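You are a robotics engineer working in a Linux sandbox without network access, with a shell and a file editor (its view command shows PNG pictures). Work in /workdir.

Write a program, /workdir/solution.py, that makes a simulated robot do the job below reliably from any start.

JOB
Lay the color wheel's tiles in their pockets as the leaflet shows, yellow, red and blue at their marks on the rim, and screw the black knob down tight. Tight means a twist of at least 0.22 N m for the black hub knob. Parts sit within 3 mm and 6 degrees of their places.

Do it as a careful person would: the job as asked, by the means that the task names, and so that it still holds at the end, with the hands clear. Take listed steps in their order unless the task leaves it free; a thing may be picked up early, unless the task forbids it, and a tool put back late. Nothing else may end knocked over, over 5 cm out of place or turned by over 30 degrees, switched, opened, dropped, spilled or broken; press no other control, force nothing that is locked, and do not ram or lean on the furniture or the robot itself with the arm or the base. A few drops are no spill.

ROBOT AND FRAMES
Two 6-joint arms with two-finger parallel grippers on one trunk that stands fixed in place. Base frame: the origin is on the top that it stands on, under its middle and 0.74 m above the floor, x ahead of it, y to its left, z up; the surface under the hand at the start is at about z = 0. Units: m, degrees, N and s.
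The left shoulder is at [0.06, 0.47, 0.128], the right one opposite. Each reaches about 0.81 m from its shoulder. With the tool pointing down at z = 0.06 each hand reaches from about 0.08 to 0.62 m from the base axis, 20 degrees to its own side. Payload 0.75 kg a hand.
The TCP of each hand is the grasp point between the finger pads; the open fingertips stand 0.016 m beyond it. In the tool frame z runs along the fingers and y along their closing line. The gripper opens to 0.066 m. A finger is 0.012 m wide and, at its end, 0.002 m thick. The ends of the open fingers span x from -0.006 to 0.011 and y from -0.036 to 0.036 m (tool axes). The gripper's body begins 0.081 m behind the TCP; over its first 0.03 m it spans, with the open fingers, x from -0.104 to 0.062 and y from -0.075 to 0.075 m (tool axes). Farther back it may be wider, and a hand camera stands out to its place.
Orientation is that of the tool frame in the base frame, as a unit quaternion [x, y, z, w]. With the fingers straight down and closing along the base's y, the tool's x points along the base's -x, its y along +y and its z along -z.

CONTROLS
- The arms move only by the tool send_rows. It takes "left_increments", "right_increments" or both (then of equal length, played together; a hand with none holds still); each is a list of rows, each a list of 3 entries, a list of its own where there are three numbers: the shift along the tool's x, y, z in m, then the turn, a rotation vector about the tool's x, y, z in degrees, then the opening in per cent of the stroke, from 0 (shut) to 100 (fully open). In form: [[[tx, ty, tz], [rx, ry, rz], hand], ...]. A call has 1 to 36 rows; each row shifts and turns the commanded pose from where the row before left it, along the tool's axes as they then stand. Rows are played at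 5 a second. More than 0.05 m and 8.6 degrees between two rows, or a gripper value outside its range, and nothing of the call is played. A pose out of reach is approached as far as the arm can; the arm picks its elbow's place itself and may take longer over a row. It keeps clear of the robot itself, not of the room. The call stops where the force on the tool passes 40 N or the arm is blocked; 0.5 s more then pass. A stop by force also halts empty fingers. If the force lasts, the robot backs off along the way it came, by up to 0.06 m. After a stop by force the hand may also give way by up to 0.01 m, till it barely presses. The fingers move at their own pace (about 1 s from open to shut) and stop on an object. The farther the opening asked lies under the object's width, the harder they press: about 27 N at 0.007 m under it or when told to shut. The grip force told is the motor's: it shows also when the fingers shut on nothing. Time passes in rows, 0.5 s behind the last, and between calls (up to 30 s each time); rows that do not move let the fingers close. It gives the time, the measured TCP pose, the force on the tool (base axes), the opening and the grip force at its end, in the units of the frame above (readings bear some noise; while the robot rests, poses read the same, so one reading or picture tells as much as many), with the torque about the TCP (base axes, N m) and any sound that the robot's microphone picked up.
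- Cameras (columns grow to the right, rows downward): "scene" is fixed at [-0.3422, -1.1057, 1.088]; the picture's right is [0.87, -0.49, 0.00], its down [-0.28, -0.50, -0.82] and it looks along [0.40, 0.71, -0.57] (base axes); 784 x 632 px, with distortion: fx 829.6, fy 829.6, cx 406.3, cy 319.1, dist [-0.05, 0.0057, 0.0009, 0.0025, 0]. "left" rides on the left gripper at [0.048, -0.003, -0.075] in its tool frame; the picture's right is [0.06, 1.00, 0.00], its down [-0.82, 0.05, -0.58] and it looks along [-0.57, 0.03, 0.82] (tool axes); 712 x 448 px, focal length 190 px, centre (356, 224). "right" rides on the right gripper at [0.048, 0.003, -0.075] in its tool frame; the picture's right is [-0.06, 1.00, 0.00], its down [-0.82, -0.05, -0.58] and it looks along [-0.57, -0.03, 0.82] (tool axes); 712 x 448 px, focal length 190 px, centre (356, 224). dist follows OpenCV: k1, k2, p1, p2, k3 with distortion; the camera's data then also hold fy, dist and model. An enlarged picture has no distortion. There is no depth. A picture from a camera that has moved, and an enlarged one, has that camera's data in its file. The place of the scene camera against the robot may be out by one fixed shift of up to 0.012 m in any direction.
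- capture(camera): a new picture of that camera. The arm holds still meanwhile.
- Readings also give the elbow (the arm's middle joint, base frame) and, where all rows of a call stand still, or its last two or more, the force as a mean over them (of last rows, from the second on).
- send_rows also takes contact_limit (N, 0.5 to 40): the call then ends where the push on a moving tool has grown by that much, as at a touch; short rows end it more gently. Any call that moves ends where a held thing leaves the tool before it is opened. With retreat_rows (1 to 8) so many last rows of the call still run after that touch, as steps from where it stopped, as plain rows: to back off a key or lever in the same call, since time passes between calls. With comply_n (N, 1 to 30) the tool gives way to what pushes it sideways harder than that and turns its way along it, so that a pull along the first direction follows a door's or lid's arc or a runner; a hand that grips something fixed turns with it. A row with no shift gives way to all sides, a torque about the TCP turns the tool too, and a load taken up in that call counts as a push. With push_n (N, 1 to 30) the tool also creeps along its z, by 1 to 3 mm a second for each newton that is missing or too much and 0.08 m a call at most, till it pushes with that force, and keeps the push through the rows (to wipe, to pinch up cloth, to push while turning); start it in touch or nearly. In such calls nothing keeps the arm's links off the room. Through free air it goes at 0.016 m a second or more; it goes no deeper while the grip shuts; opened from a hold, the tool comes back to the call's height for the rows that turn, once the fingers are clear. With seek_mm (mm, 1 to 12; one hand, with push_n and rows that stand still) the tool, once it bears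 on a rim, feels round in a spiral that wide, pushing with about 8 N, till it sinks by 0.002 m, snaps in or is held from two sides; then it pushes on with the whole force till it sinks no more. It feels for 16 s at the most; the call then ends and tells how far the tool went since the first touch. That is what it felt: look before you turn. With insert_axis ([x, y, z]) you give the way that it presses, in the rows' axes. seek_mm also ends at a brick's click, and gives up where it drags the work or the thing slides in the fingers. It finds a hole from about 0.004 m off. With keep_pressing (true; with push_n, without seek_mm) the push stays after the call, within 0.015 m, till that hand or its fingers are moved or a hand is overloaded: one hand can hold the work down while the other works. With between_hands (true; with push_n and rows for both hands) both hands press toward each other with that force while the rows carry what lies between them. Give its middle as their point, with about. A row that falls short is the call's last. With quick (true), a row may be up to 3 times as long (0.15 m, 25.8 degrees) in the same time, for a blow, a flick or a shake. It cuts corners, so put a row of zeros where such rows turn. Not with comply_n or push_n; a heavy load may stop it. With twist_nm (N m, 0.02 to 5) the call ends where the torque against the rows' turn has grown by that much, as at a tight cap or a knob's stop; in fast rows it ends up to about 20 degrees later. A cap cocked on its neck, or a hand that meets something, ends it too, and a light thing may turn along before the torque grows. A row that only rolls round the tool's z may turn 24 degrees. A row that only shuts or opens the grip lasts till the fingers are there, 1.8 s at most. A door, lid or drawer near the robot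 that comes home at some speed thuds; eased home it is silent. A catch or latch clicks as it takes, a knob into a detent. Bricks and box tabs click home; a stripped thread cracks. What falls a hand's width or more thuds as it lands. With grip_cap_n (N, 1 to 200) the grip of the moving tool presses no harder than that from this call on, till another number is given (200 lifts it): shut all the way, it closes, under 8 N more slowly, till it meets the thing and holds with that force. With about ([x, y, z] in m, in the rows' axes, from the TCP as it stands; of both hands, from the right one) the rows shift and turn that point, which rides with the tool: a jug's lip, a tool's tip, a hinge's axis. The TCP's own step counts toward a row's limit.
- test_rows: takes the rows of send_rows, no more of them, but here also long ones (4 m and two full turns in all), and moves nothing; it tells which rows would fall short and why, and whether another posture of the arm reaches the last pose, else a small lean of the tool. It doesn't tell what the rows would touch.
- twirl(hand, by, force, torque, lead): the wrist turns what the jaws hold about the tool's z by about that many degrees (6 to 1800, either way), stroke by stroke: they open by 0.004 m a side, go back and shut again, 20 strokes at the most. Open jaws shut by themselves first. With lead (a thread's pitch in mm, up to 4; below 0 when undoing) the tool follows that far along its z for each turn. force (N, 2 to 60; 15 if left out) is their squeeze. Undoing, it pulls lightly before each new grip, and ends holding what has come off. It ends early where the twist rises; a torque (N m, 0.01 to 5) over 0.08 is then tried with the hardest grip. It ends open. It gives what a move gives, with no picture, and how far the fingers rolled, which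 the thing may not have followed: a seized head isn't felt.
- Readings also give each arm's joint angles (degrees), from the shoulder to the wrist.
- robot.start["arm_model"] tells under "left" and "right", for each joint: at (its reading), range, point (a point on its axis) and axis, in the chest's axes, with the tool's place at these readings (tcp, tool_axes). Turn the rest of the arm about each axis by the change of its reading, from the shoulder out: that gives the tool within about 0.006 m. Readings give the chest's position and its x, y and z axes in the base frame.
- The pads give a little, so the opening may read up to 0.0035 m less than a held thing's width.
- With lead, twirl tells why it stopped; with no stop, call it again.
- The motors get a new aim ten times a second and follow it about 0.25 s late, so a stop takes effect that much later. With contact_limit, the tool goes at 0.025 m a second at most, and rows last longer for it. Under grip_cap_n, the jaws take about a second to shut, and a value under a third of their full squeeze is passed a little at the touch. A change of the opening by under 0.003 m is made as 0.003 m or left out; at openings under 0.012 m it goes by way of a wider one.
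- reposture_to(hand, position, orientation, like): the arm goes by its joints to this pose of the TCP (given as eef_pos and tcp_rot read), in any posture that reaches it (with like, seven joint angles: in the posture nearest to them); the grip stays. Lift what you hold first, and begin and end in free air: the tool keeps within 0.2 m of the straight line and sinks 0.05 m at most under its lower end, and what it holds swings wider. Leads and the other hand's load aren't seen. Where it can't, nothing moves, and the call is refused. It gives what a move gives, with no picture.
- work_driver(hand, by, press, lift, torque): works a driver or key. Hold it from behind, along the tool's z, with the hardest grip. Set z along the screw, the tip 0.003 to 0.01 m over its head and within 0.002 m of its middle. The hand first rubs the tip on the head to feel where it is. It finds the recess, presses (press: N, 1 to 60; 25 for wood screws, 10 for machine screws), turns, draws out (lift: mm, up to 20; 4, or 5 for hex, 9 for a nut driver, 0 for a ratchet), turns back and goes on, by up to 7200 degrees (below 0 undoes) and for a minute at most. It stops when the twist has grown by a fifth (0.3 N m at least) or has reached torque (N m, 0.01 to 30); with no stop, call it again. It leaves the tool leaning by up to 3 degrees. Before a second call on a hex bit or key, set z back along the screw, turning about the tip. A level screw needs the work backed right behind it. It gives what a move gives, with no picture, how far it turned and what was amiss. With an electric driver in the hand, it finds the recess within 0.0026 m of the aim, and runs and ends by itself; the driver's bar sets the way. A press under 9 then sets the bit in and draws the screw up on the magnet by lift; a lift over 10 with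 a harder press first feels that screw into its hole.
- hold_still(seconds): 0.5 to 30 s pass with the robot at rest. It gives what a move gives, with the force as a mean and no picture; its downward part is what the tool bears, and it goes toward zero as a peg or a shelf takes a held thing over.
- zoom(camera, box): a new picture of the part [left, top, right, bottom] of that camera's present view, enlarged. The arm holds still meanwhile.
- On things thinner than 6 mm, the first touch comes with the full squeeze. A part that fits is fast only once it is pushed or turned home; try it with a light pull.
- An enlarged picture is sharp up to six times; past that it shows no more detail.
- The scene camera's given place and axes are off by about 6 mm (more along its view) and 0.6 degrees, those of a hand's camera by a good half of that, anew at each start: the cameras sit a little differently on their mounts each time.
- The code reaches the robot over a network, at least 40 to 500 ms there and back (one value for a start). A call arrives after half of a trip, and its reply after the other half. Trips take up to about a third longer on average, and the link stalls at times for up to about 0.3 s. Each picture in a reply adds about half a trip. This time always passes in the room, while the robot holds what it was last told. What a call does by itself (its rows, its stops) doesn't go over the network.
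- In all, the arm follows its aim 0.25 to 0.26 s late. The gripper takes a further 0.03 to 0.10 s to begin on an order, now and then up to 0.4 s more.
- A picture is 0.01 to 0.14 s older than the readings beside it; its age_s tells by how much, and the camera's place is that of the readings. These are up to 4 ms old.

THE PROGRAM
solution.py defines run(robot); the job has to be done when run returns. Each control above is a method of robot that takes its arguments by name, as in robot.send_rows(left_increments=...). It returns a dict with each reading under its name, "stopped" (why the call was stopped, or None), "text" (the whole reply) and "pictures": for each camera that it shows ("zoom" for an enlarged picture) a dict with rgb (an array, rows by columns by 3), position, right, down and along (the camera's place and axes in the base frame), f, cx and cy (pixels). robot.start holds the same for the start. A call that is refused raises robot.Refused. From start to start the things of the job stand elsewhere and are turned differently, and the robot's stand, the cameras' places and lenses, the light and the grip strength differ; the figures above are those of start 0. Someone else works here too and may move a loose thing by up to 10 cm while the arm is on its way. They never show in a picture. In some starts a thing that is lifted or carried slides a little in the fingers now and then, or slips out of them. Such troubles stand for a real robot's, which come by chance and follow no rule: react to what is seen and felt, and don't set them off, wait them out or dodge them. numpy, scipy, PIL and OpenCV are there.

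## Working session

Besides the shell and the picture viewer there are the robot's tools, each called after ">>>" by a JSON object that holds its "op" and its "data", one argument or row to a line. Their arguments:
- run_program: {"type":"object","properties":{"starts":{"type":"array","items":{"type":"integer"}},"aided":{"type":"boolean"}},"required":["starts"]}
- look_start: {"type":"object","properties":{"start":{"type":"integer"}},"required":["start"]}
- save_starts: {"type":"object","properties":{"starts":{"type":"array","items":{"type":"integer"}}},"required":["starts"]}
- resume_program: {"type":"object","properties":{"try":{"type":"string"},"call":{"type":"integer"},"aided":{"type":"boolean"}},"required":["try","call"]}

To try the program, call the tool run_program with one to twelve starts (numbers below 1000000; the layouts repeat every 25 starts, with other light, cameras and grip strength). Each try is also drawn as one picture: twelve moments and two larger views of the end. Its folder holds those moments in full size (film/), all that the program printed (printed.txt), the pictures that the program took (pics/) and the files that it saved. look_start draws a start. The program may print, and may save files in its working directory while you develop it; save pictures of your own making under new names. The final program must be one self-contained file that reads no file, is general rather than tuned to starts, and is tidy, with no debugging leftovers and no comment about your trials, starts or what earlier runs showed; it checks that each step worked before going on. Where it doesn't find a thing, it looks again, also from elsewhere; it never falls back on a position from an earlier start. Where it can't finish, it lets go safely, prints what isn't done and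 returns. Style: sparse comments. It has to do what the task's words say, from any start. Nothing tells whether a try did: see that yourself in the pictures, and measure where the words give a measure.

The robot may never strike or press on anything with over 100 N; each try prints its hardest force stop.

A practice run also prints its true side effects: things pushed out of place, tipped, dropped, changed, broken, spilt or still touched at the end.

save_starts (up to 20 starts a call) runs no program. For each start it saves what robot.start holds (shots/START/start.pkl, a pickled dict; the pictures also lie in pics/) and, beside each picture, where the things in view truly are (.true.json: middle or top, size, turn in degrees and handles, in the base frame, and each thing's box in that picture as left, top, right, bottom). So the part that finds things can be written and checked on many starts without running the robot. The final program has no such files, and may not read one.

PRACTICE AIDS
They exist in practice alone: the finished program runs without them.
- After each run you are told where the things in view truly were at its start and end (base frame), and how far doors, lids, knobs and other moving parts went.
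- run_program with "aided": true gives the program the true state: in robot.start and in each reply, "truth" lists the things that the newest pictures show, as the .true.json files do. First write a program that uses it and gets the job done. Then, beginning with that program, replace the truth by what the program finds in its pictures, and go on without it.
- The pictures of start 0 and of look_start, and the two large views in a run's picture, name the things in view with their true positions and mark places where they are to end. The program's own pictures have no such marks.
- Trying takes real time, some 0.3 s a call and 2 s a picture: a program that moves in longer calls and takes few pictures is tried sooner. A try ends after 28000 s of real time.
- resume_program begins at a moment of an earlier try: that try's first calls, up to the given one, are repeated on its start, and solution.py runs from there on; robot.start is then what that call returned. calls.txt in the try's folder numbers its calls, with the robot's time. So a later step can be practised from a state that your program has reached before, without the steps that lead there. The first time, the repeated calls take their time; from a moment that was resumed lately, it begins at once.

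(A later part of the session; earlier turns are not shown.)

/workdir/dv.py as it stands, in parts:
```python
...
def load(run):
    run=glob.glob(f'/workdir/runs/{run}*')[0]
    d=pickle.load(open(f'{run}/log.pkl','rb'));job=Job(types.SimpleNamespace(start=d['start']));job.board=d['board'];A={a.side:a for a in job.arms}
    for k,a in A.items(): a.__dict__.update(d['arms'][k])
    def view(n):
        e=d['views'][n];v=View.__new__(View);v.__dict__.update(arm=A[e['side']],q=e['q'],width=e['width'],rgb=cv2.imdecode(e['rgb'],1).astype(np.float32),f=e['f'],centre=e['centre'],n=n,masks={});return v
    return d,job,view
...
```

View /tmp/end_hand.png

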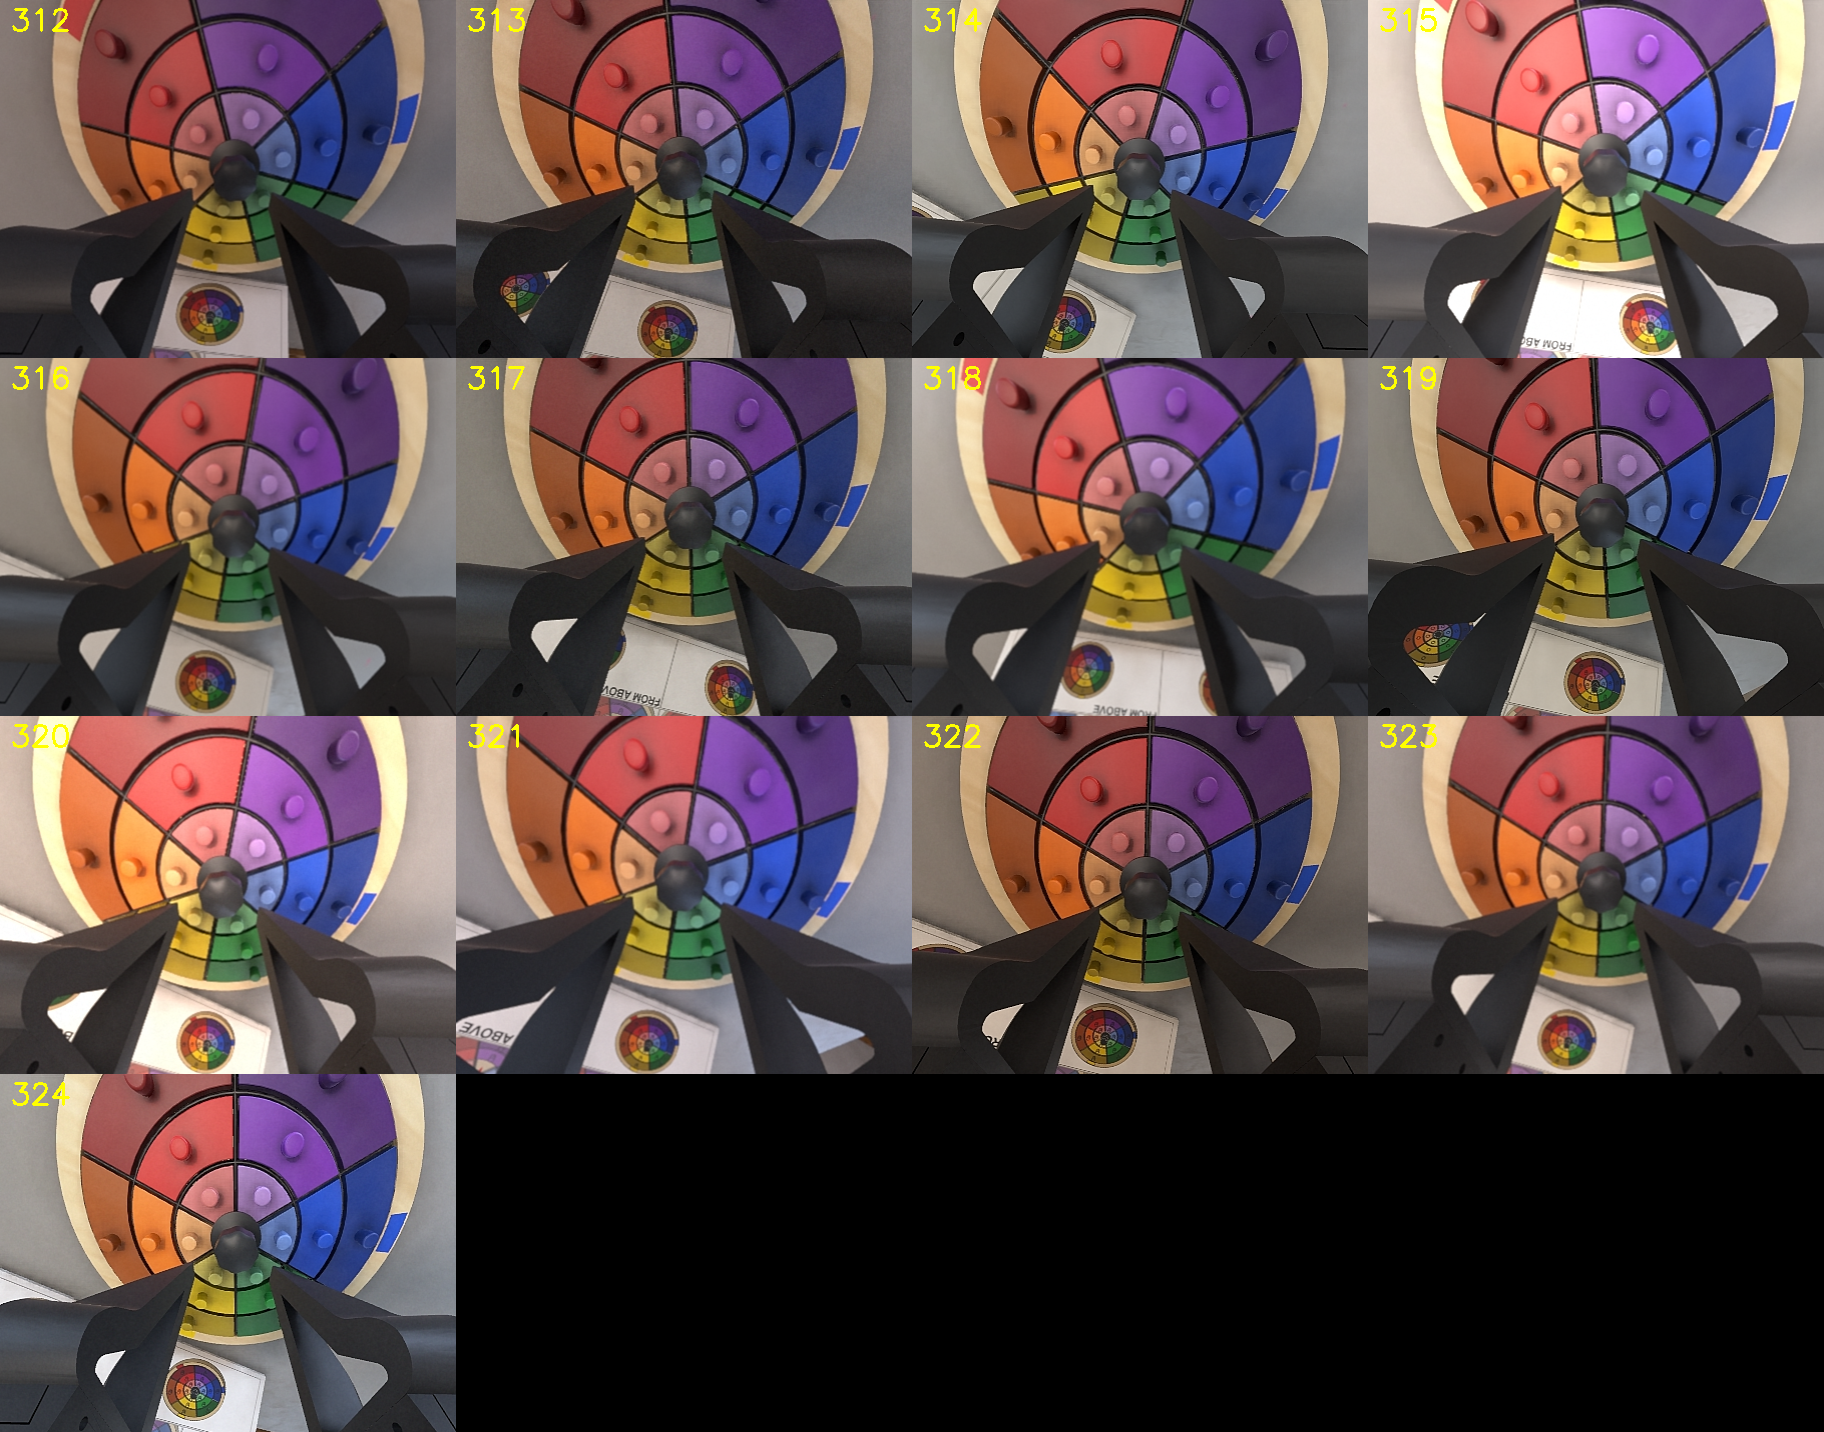

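View /tmp/end_scene.png

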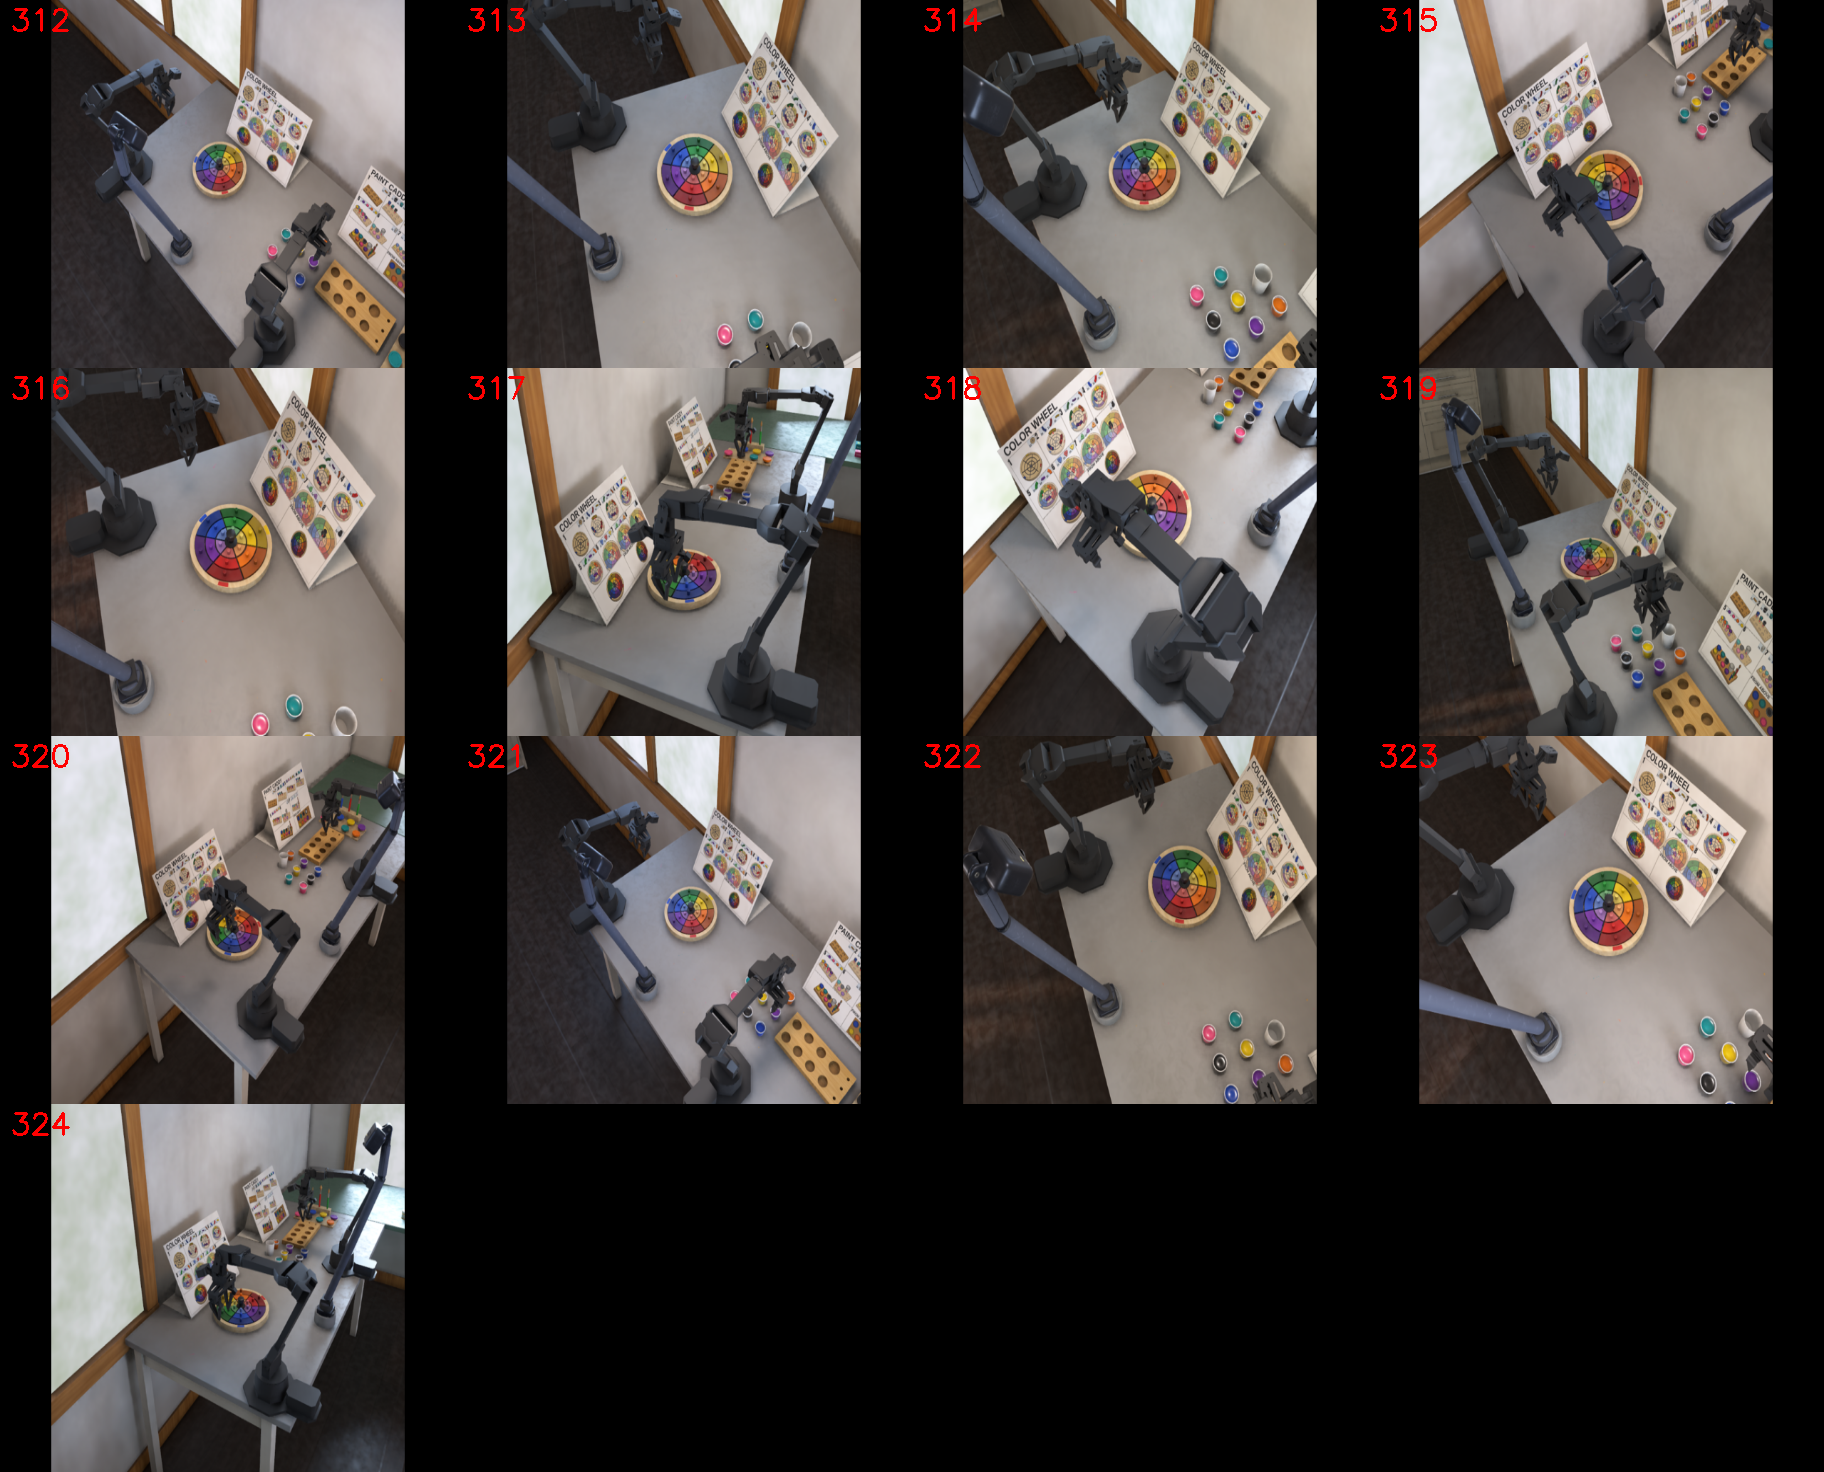

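```bash
cd /workdir && sed -n 188,240p runs/031_start316/calls.txt | tr '\n' ';'; echo; python - <<'E'
import glob, cv2, numpy as np, os
d='runs/031_start316'
p=sorted(glob.glob(d+'/pics/*.png'),key=lambda x:int(os.path.basename(x).split('_')[0]))
sel=[x for x in p if 198<=int(os.path.basename(x).split('_')[0])<=255]
print(sel)
ims=[]
for x in sel[:20]:
    im=cv2.resize(cv2.imread(x),(480,302)); cv2.putText(im,os.path.basename(x),(10,30),0,.8,(0,255,255),2); ims.append(im)
while len(ims)%4: ims.append(0*ims[0])
cv2.imwrite('/tmp/slip.png',np.vstack([np.hstack(ims[r*4:r*4+4]) for r in range(len(ims)//4)]))
E
```

```text
188 424.3 s send_rows;189 424.6 s capture;190 426.6 s reposture_to;191 430.4 s send_rows;192 434.5 s send_rows;193 434.8 s capture;194 437.7 s send_rows;195 438.0 s capture;196 439.5 s send_rows;197 439.8 s capture;198 441.7 s send_rows;199 444.2 s send_rows;200 445.9 s send_rows;201 447.1 s send_rows;202 448.2 s reposture_to;203 450.4 s send_rows;204 450.8 s capture;205 458.0 s send_rows;206 458.3 s capture;207 460.8 s reposture_to;208 466.9 s send_rows;209 467.2 s capture;210 470.1 s send_rows;211 470.4 s capture;212 472.3 s send_rows;213 480.6 s send_rows;214 482.3 s send_rows;215 483.7 s send_rows;216 484.8 s reposture_to;217 487.8 s send_rows;218 488.2 s capture;219 497.2 s send_rows;220 497.6 s capture;221 500.3 s reposture_to;222 503.8 s send_rows;223 507.8 s send_rows;224 508.2 s capture;225 510.6 s send_rows;226 511.0 s capture;227 512.8 s send_rows;228 520.9 s send_rows;229 522.1 s send_rows;230 522.5 s capture;231 524.6 s send_rows;232 524.9 s capture;233 526.8 s send_rows;234 527.1 s capture;235 529.6 s send_rows;236 531.7 s send_rows;237 532.0 s capture;238 533.4 s reposture_to;239 540.6 s send_rows;240 541.0 s capture;
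['runs/031_start316/pics/198_left.png', 'runs/031_start316/pics/201_left.png', 'runs/031_start316/pics/203_left.png', 'runs/031_start316/pics/205_left.png', 'runs/031_start316/pics/207_left.png', 'runs/031_start316/pics/209_left.png', 'runs/031_start316/pics/211_left.png', 'runs/031_start316/pics/214_left.png', 'runs/031_start316/pics/216_left.png', 'runs/031_start316/pics/218_left.png', 'runs/031_start316/pics/220_left.png', 'runs/031_start316/pics/222_left.png', 'runs/031_start316/pics/225_left.png', 'runs/031_start316/pics/230_right.png', 'runs/031_start316/pics/232_right.png', 'runs/031_start316/pics/234_right.png', 'runs/031_start316/pics/241_right.png', 'runs/031_start316/pics/244_right.png', 'runs/031_start316/pics/247_right.png', 'runs/031_start316/pics/249_right.png']
```

View /tmp/slip.png

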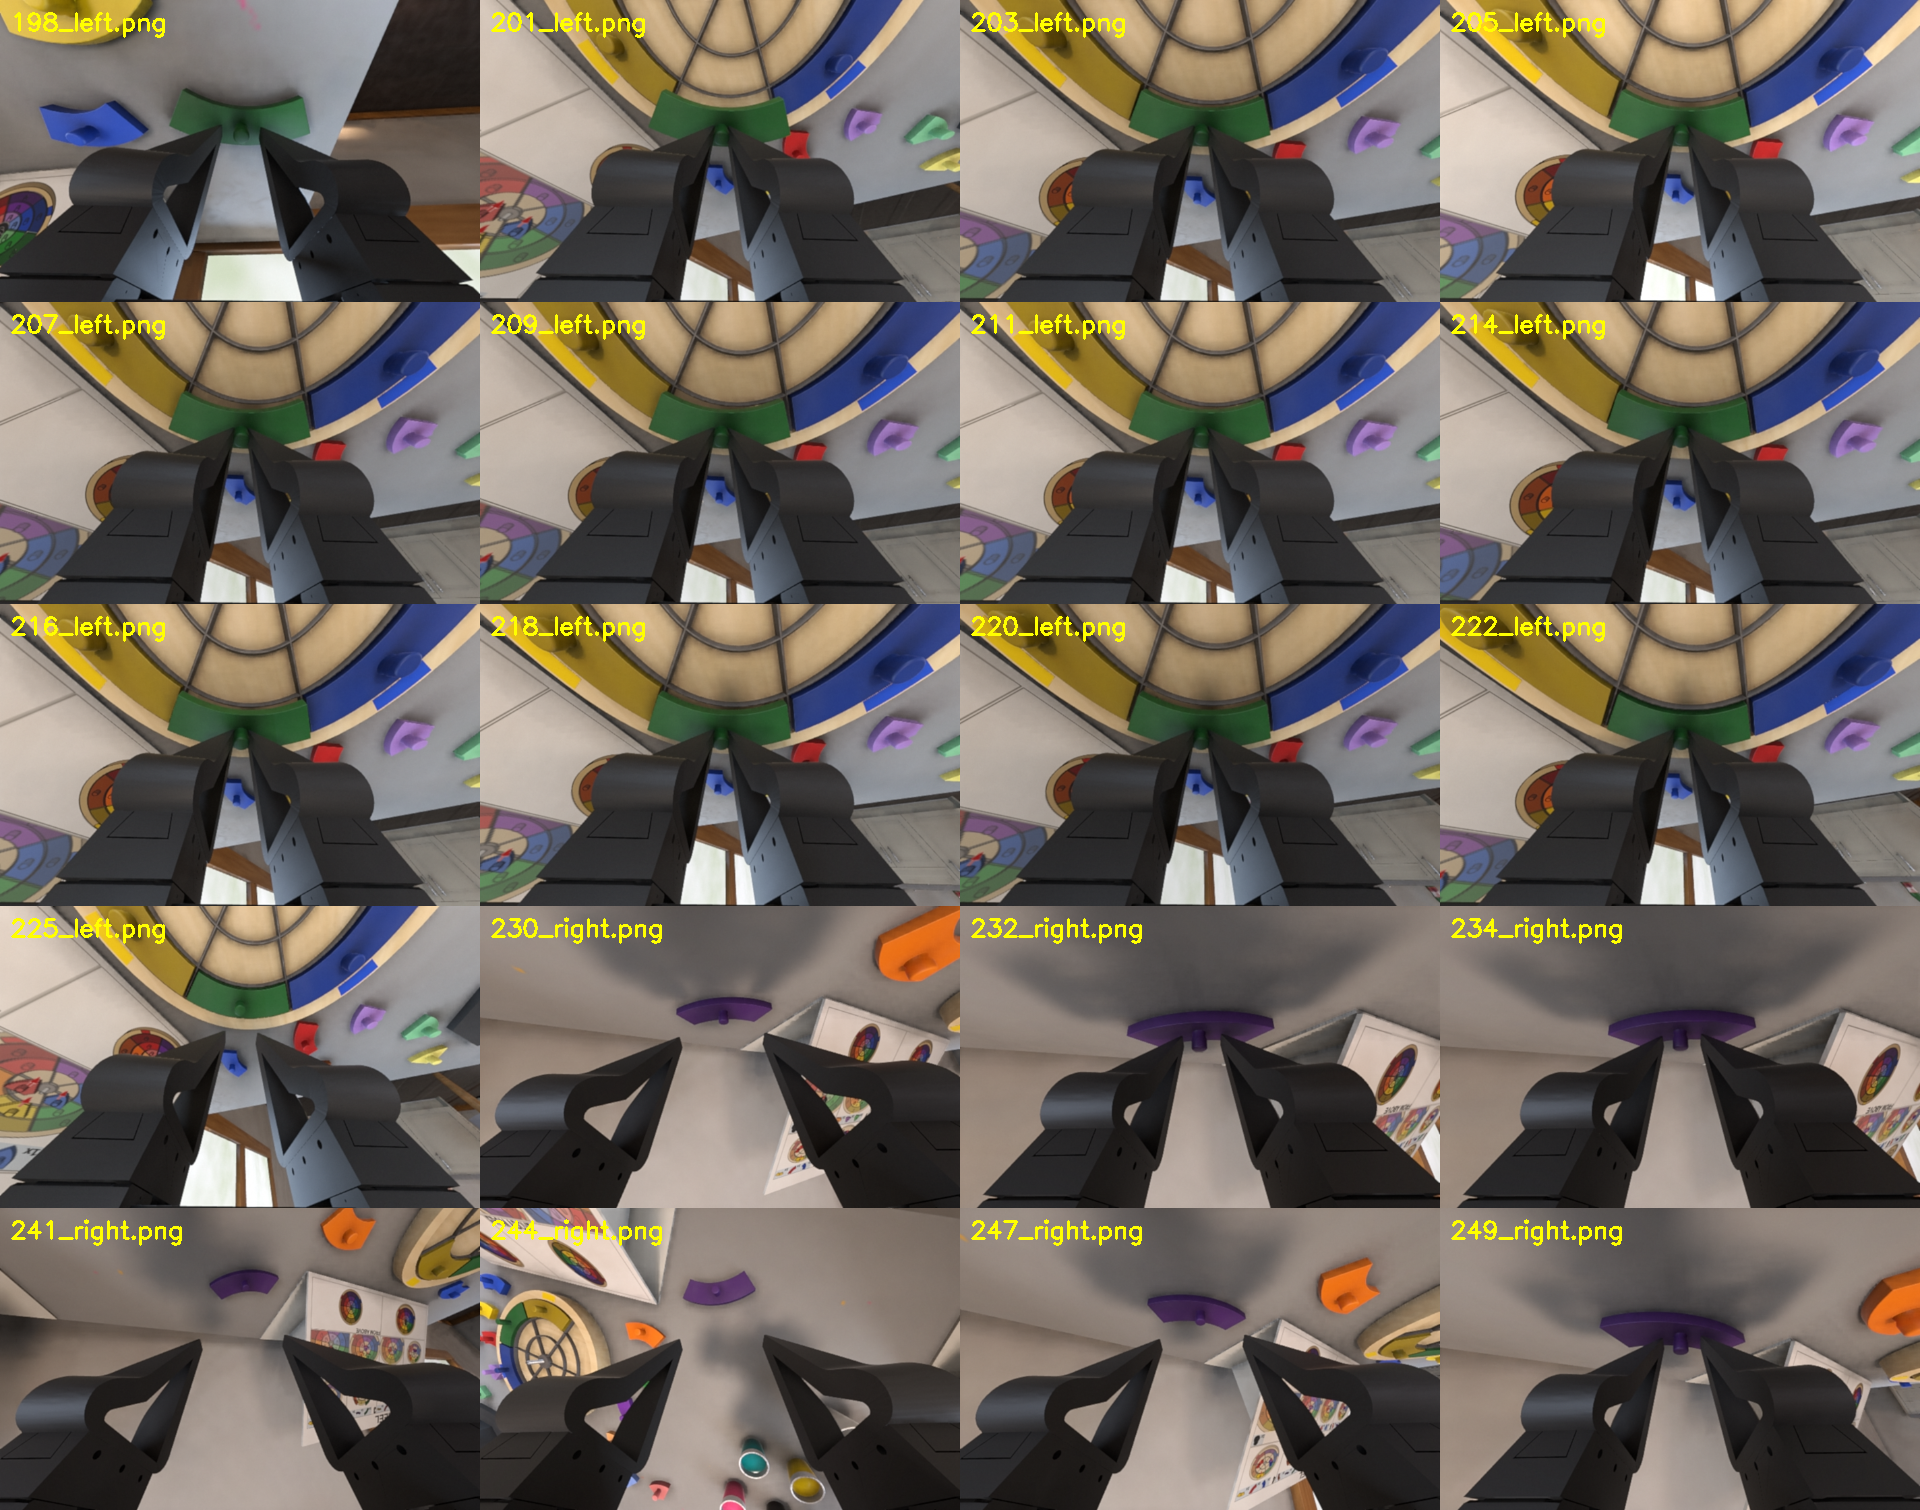

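```bash
cd /workdir && python - <<'E'
import glob, cv2, numpy as np, os, json
d='runs/031_start316'
p=sorted(glob.glob(d+'/pics/*.png'),key=lambda x:int(os.path.basename(x).split('_')[0]))
sel=[x for x in p if 232<=int(os.path.basename(x).split('_')[0])<=285]
ims=[]
for x in sel[:16]:
    im=cv2.imread(x); j=json.load(open(x[:-4]+'.json'))
    print(os.path.basename(x), {k:np.round(v,3).tolist() for k,v in j.items() if k in('position','along')})
    im=cv2.resize(im[:330,96:616],(480,305)); cv2.putText(im,os.path.basename(x),(10,30),0,.8,(0,255,255),2); ims.append(im)
while len(ims)%4: ims.append(0*ims[0])
cv2.imwrite('/tmp/slip.png',np.vstack([np.hstack(ims[r*4:r*4+4]) for r in range(len(ims)//4)]))
E
grep -l "left the tool" runs/*/printed.txt; grep -n "grip_point\|thickness\|best_turn" solution.py | head -20
```

```text
232_right.png {'position': [0.54, -0.092, 0.057], 'along': [0.891, 0.354, -0.286]}
234_right.png {'position': [0.54, -0.092, 0.057], 'along': [0.892, 0.351, -0.284]}
241_right.png {'position': [0.495, -0.136, 0.216], 'along': [0.813, 0.354, -0.462]}
244_right.png {'position': [0.544, -0.132, 0.21], 'along': [-0.199, 0.206, -0.958]}
247_right.png {'position': [0.511, -0.122, 0.118], 'along': [0.776, 0.492, -0.394]}
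249_right.png {'position': [0.536, -0.103, 0.068], 'along': [0.775, 0.484, -0.405]}
257_right.png {'position': [0.29, -0.031, 0.256], 'along': [-0.564, -0.209, -0.799]}
259_right.png {'position': [0.199, -0.143, 0.199], 'along': [0.671, 0.54, -0.508]}
264_left.png {'position': [0.234, -0.048, 0.151], 'along': [0.486, 0.268, -0.832]}
266_left.png {'position': [0.237, -0.046, 0.104], 'along': [0.484, 0.274, -0.831]}
270_left.png {'position': [0.324, 0.257, 0.16], 'along': [-0.58, -0.05, -0.814]}
272_left.png {'position': [0.323, 0.26, 0.131], 'along': [-0.58, -0.093, -0.809]}
274_left.png {'position': [0.323, 0.261, 0.121], 'along': [-0.595, -0.087, -0.799]}
277_left.png {'position': [0.322, 0.261, 0.175], 'along': [-0.596, -0.085, -0.798]}
281_left.png {'position': [0.299, 0.56, 0.153], 'along': [0.567, 0.13, -0.814]}
283_left.png {'position': [0.298, 0.559, 0.102], 'along': [0.564, 0.139, -0.814]}
runs/017_start124/printed.txt
runs/031_start316/printed.txt
915:    grip_point = (0.003, 0.0275)  # the peg's x in the tool, the TCP's height on it
916:    opening, thickness = 0.030, (0.006, 0.015)
925:        self.best_turn = 30 if ring == "light" else 0  # the fingers then hide least of it
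938:    name, best_turn = "knob", 0
939:    grip_point = (0.0, 0.034)
940:    opening, thickness = 0.046, (0.023, 0.033)
1288:        options = sorted((cost + abs(abs(turn) - part.best_turn) / 90, tilt, turn)
1291:        x, z = part.grip_point
1371:        if not part.thickness[0] < arm.width < part.thickness[1]:
1385:            if arm.width < part.thickness[0]:
1432:        if part is not None and arm.width > part.thickness[0]:
1484:        if not Knob.thickness[0] < arm.width < Knob.thickness[1]:
```

View /tmp/slip.png

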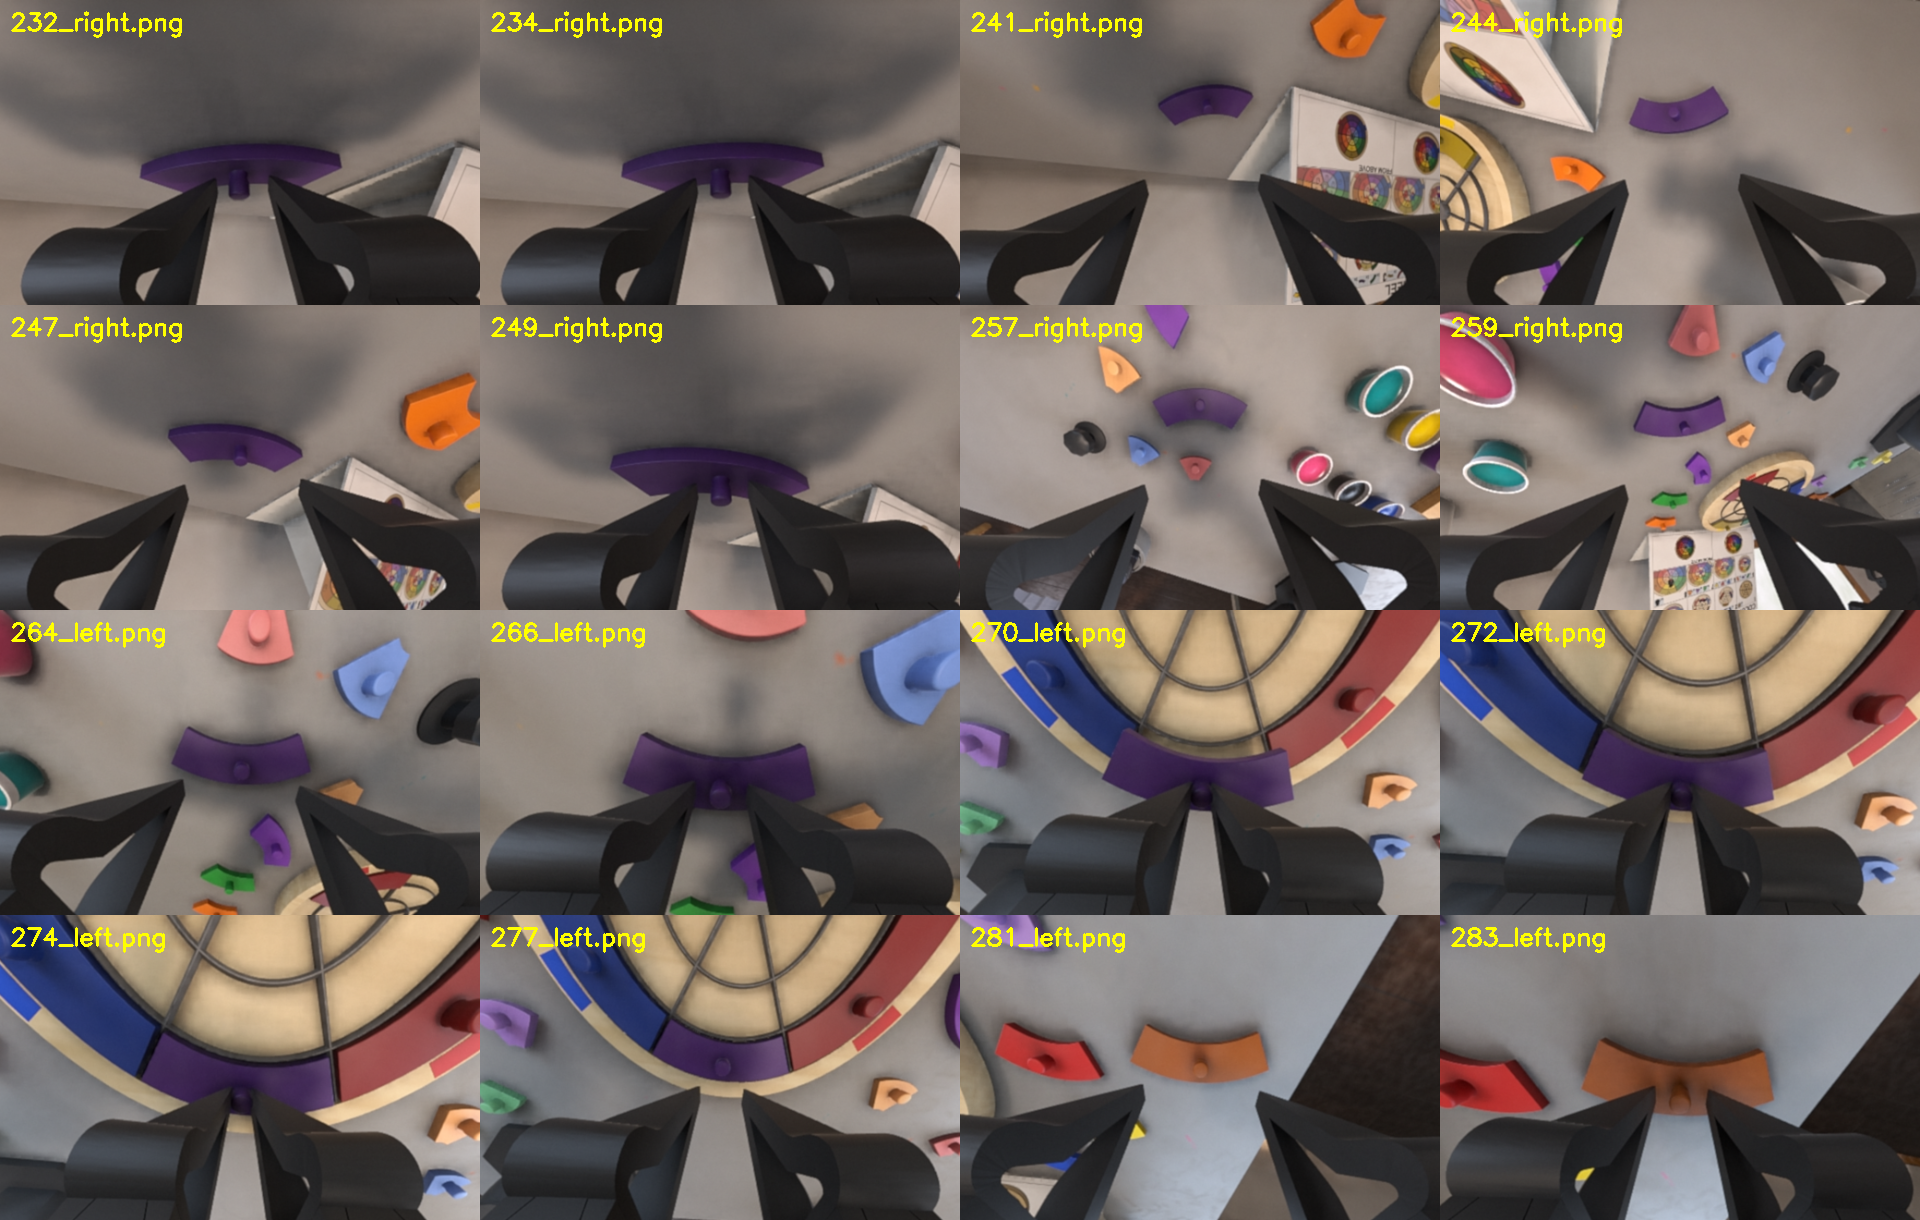

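```bash
cd /workdir && grep -n "#D" src/p*.py | cut -c1-220; grep -n -B6 -A6 "left the tool" runs/017_start124/printed.txt | cut -c1-220; sed -n 1,30p runs/028_start224/printed.txt | cut -c1-200
```

```text
src/p2.py:138:            for key in self.reply:  #D
src/p2.py:139:                if key not in self.robot.start and not any(w in key for w in ('mean force', 'joints allow', 'stops so far')): print('!!', self.reply['time_s'], key, self.reply[key], self.reply[self.side + '
src/p2.py:198:        dev_view(view)  #D
src/p3.py:465:    print('foot %.2f' % scores.max())  #D
src/p3.py:475:    print('leaflet', foot[:2, 3] / MM, '%.1f' % (yaw_of(foot) / DEG), '%.3f %.3f %.0f' % (left, right, lean / DEG), scores[k].max(1) * 100)  #D
src/p3.py:483:    print('shift x %.0f %.2f' % (shifts[scores.argmax()] / MM, scores.max()), end=' ')  #D
src/p3.py:486:    print('y %.0f %.2f' % (shifts[scores.argmax()] / MM, scores.max()))  #D
src/p4.py:144:        if best[0] < 0: print('tight route %.1f' % (best[0] / MM), [round(e[1] / MM) for e in ends])  #D
src/p4.py:206:                print('cal', arm.side, view.n, view.q / DEG, '%.2f %d' % (fit.share, fit.agreed))  #D
src/p4.py:209:        print('CAL', arm.errors[:6] / DEG, arm.errors[6:12] / MM, self.board[:2, 3] / MM, yaw_of(self.board) / DEG)  #D
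src/p4.py:248:                if fit.share > .6: print('knob?', view.n, fit.pose[:3, 3] / MM, '%.2f %d' % (fit.share, fit.tried))  #D
src/p4.py:285:        if best.pose is not None: print(' fallen %.2f %d' % (best.share, best.tried), best.pose[:3, 3] / MM, tilt_of(best.pose) / DEG)  #D
src/p4.py:299:                print(' search', view and view.n)  #D
src/p4.py:302:            if part.pose is not None: print(' flat %.2f' % part.fit(views, part.pose, spread(2, 1, 0.2, 2)).share)  #D
src/p4.py:314:        self.dbg = fit, difference(self.board, fit.pose)  #D
src/p4.py:316:            print(' board? %.2f %d' % (fit.share, fit.tried), view.n)  #D
src/p4.py:330:                print(' regain', view.n, fit and (fit.share, difference(self.board, fit.pose) * DEVU))  #D
src/p4.py:344:            print('  wide %.2f %.2f' % (fit.share, wide.share), difference(felt, wide.pose) * DEVU)  #D
src/p4.py:347:        self.dbg2 = fit, difference(felt, fit.pose)  #D
src/p4.py:359:        print(' seat', tile.name, view.n, '%.2f %d' % (fit.share, fit.tried), miss * DEVU, '%.1f' % (tile.overhang(miss) / MM))  #D
src/p4.py:453:        print(part.name, arm.side, '%.1f' % cost, 'turn %.0f tilt %.0f' % (yaw_of(grasp @ frame(DOWN)) / DEG, tilt_of(grasp) / DEG), part.pose[:3, 3] / MM, None if spot is None else spot[:2, 3] / MM, 't', a
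src/p4.py:467:            print(' pick', view.n, '%.2f %d' % (fit.share, fit.tried), difference(part.pose, fit.pose) * DEVU, difference(backed(fit.pose @ grasp, lift), view.tool) * DEVU)  #D
src/p4.py:480:        print(' width', arm.width, arm.reply[arm.side + '_finger_force'], difference(view.tool, arm.pose()) * DEVU)  #D
src/p4.py:508:            print(' set', 'S', aims, pushes, view.n, '%.2f %d' % (self.dbg2[0].share, self.dbg2[0].tried), self.dbg2[1] * DEVU, '| %.2f %d' % (self.dbg[0].share, self.dbg[0].tried) if spot is None else '', 
src/p4.py:576:                arm.look()  #D
src/p4.py:590:            print(' grip | %.2f' % self.dbg[0].share, (self.dbg[1] * DEVU)[[0, 1, 5]], miss * DEVU)  #D
src/p4.py:604:        print(' knob', view.n, '%.2f %d' % (fit.share, fit.tried), difference(board, fit.pose) * DEVU)  #D
src/p4.py:614:            print(' tighten %.2f %.1f %.1f' % (arm.twist, arm.q[5] / DEG, arm.command[5] / DEG), arm.width)  #D
src/p4.py:626:                print(' stroke %.2f' % arm.twist, arm.reply[arm.side + '_force'], arm.width)  #D
src/p4.py:663:        print('missing at first', [t.name for t in self.tiles + [self.knob] if t.pose is None])  #D
src/p4.py:665:        print('missing', [t.name for t in self.tiles + [self.knob] if t.pose is None])  #D
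src/p4.py:695:    dev_start(robot)  #D
src/p4.py:702:    except Exception: traceback.print_exc(file=__import__('sys').stdout)  #D
src/p4.py:711:    dev_save(job, robot.start)  #D
281- set S 0 0 202 1.00 54 [-1.6  0.4 -1.3  4.5  6.3 -0.6] | 0.70 205 [ 0.1  0.1 -0.3 -0.0] | [ 1.6 -1.7  3.2  2.2  5.2 -0.2] 2.1 h 16.9
282- set S 0 0 203 1.00 56 [-1.0  0.2 -1.3  2.2  1.5 -0.5] | 0.69 175 [ 0.0 -0.2 -0.2  0.1] | [ 2.3 -1.8  3.2  2.0  0.9 -0.1] 2.8 h 16.5
283-  wide 0.68 0.93 [-3.5  2.7  2.3  4.2  3.6 -0.3]
284- set S 0 0 204 0.93 55 [-3.5  2.7  2.3  4.2  3.6 -0.3] | 0.70 168 [-0.1  0.0 -0.2 -0.0] | [-0.6  0.3  3.4  1.0  2.3  0.5] 0.8 h 20.3
285-!! 645.4 stopped in row 3 (left hand) the force on the tool passed its limit at 41 N (the readings are from after the stop); the commanded pose is now the measured one [-2.9, 2.3, 2.0] 0.0146
286-Trying again: the left arm did not get there (stopped in row 3 (left hand): the force on the tool passed its limit at 41 N (the readings are from after the stop); the commanded pose is now the measured one).
287:!! 652.0 stopped in row 17 (left hand) the held thing left the tool; the commanded pose is now the measured one [-1.4, -1.3, 0.6] 0.0
288-Going on without it: the dark orange tile could not be put in its place.
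289-bright blue tile left 0.1 turn 0 tilt 0 [503.0 358.7   0.0] None t 656.0
290- pick 206 1.00 53 [-1.0 -0.7 -1.3  0.0  0.0 -0.4] [10.7 17.3 32.1 -2.6  4.3 -0.5]
291- pick 207 1.00 29 [ 4.5 -1.7  0.4 -0.0  0.0  0.4] [14.8 13.9 20.3 -1.9  2.9  0.3]
292- pick 208 1.00 28 [ 3.5  0.8  0.2 -0.0  0.0  1.7] [11.6 10.4 18.3 -1.8  2.7  1.5]
293- pick 209 1.00 35 [ 0.2  0.4  0.4 -0.0  0.0  0.2] [ 8.4  7.4 18.7 -1.4  2.5  0.6]
--
366-  wide 0.82 0.98 [-1.2  1.1 -1.4  4.3  5.6 -1.2]
367- set S 0 0 266 0.98 44 [-1.2  1.1 -1.4  4.3  5.6 -1.2] | 0.59 311 [ 0.2  0.0 -0.1  0.0] | [ 2.7 -1.5  3.0  3.1  4.2 -0.8] 2.8 h 11.6
368-  wide 0.84 0.98 [-0.8  0.8 -0.7  3.5  3.3 -0.9]
369- set S 1 0 267 0.98 43 [-0.8  0.8 -0.7  3.5  3.3 -0.9] | 0.61 286 [-0.0 -0.1 -0.5  0.1] | [ 1.9 -0.9  3.0  3.4  3.4 -0.7] 1.9 h 12.0
370-  wide 0.76 0.98 [-0.4  1.0 -1.5  6.1  3.5 -1.3]
371- set S 2 0 268 0.98 42 [-0.4  1.0 -1.5  6.1  3.5 -1.3] | 0.66 256 [ 0.3  0.0 -0.5 -0.3] | [ 1.8 -0.6  3.0  5.9  3.4 -0.7] 1.8 h 10.9
372:!! 829.8 stopped in row 5 (left hand) the held thing left the tool; the commanded pose is now the measured one [-3.6, 1.4, 1.4] 0.0
373:Trying again: the left arm did not get there (stopped in row 5 (left hand): the held thing left the tool; the commanded pose is now the measured one).
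374- search 270
375- search 271
376-knob? 271 [176.0  16.8   0.1] 0.92 77
377- fallen 1.00 146 [400.3 338.9  29.5] 14.63887735315164
378-bright yellow tile left 0.7 turn -60 tilt 0 [400.3 338.9  29.5] None t 843.8
379- pick 272 0.99 73 [-0.5  0.2  0.3  0.0 -0.0  0.2] [ 2.5 -2.8  9.3  0.5  1.3  0.7]
cal left 1 [-52.6 -11.5 131.8  20.3  16.7  72.7] 0.89 612 [0.5 0.2]
cal left 2 [-48.0  35.2  62.2  -1.7  83.3  54.4] 0.88 515 [0.5 0.6 0.7]
cal left 3 [-43.9  -5.6 101.3  -2.7  55.0  -0.9] 0.85 642 [0.7 0.8 0.8 1.0]
cal left 4 [-40.8  35.3  62.4  -1.8  83.1 -57.9] 0.90 520 [0.8 0.5 1.1 1.4 0.9]
cal left 5 [ -41.1   27.9   69.8   -2.1   82.7 -118.5] 0.92 567 [0.9 0.6 1.0 1.4 1.0 0.3]
cal left 6 [  5.0   8.6  90.3 -46.5  87.5  22.7] 0.89 726 [1.0 0.4 1.4 1.4 0.9 0.7 0.8]
CAL 0.96 [ 0.0  0.2 -0.1  1.9 -0.9  1.5] [-0.0  0.0  0.2 -0.3 -0.5  0.1] [386.9 149.5] 0.5087182086312361 [1.0 0.4 1.4 1.4 0.9 0.7 0.8]
foot 0.22
leaflet [558.5 137.5] -4.0 0.180 0.242 29 [17.0 25.0]
knob? 10 [180.2  17.1   0.3] 0.82 60
cal right 12 [ 59.6  30.6  83.3   3.5  22.3 118.0] 0.95 660 [0.7 0.5]
cal right 13 [59.6 57.0 32.2  0.4 62.7 60.9] 0.91 548 [0.7 0.4 0.4]
cal right 14 [62.9 44.3 35.0 -1.9 72.0  4.9] 0.91 696 [0.5 0.4 0.5 0.4]
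cal right 15 [ 65.9  57.3  31.9  -3.4  62.6 -51.8] 0.89 545 [0.5 0.3 0.5 0.3 0.6]
cal right 16 [  66.0   45.2   52.5   -3.6   52.7 -110.9] 0.94 605 [0.6 0.5 0.5 0.4 0.6 0.7]
cal right 17 [ 65.1  10.8  85.7  -4.7  39.3 -21.4] 0.92 770 [0.6 0.5 0.5 0.4 0.6 0.7 0.4]
CAL 0.88 [ 0.3  0.1 -0.2  0.6 -0.8 -3.3] [10.1  0.7 -0.2  1.0 -0.1  0.0] [386.9 149.5] 0.5087182086312361 [0.5 0.5 0.5 0.4 0.6 0.8 0.4]
shift x 2 0.24 y 2 0.20
knob? 21 [181.1  17.8  -0.6] 1.00 41
missing at first []
missing []
dark blue tile right 2.0 turn 0 tilt 0 [ 334.8 -186.5    0.0] [244.0  40.0] t 108.5
 pick 22 1.00 92 [ 0.1 -0.6 -0.1 -0.0  0.0 -0.1] [ 0.8  0.9 -0.5 -0.4  0.2  0.1]
 pick 23 1.00 73 [-0.1 -0.1  0.2 -0.0  0.0 -0.1] [-0.5  1.4 -1.1 -0.5 -0.1 -0.1]
 width 0.0107 23.4 [-0.6 -0.9  1.0  0.4 -0.2  0.3]
 set S 0 0 24 0.99 71 [ 0.5  0.0 -0.4 -0.4 -0.3  4.3]   | [-9.4 -4.3  4.1 -3.7  4.2  4.5] 0.0 h 56.0
 set S 0 0 25 0.99 71 [-0.0 -0.1  0.0  0.1 -0.4  0.1]   | [-0.4  1.1  3.1  0.5 -0.1  0.1] 0.0 h 9.3
 set S 0 1 26 1.00 71 [-0.3 -0.2  0.1 -0.1  0.1  0.4]   | [-1.6 -0.2 -0.0  0.2  0.4  0.2] 0.0 h -0.1
dark blue tile left 0.0 turn 0 tilt 0 [242.8  39.2  -0.1] None t 60.9
 pick 27 1.00 90 [-0.5 -2.7  0.6 -0.0  0.0  0.3] [ 2.4  2.1  3.1 -0.1  0.2  0.5]
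```

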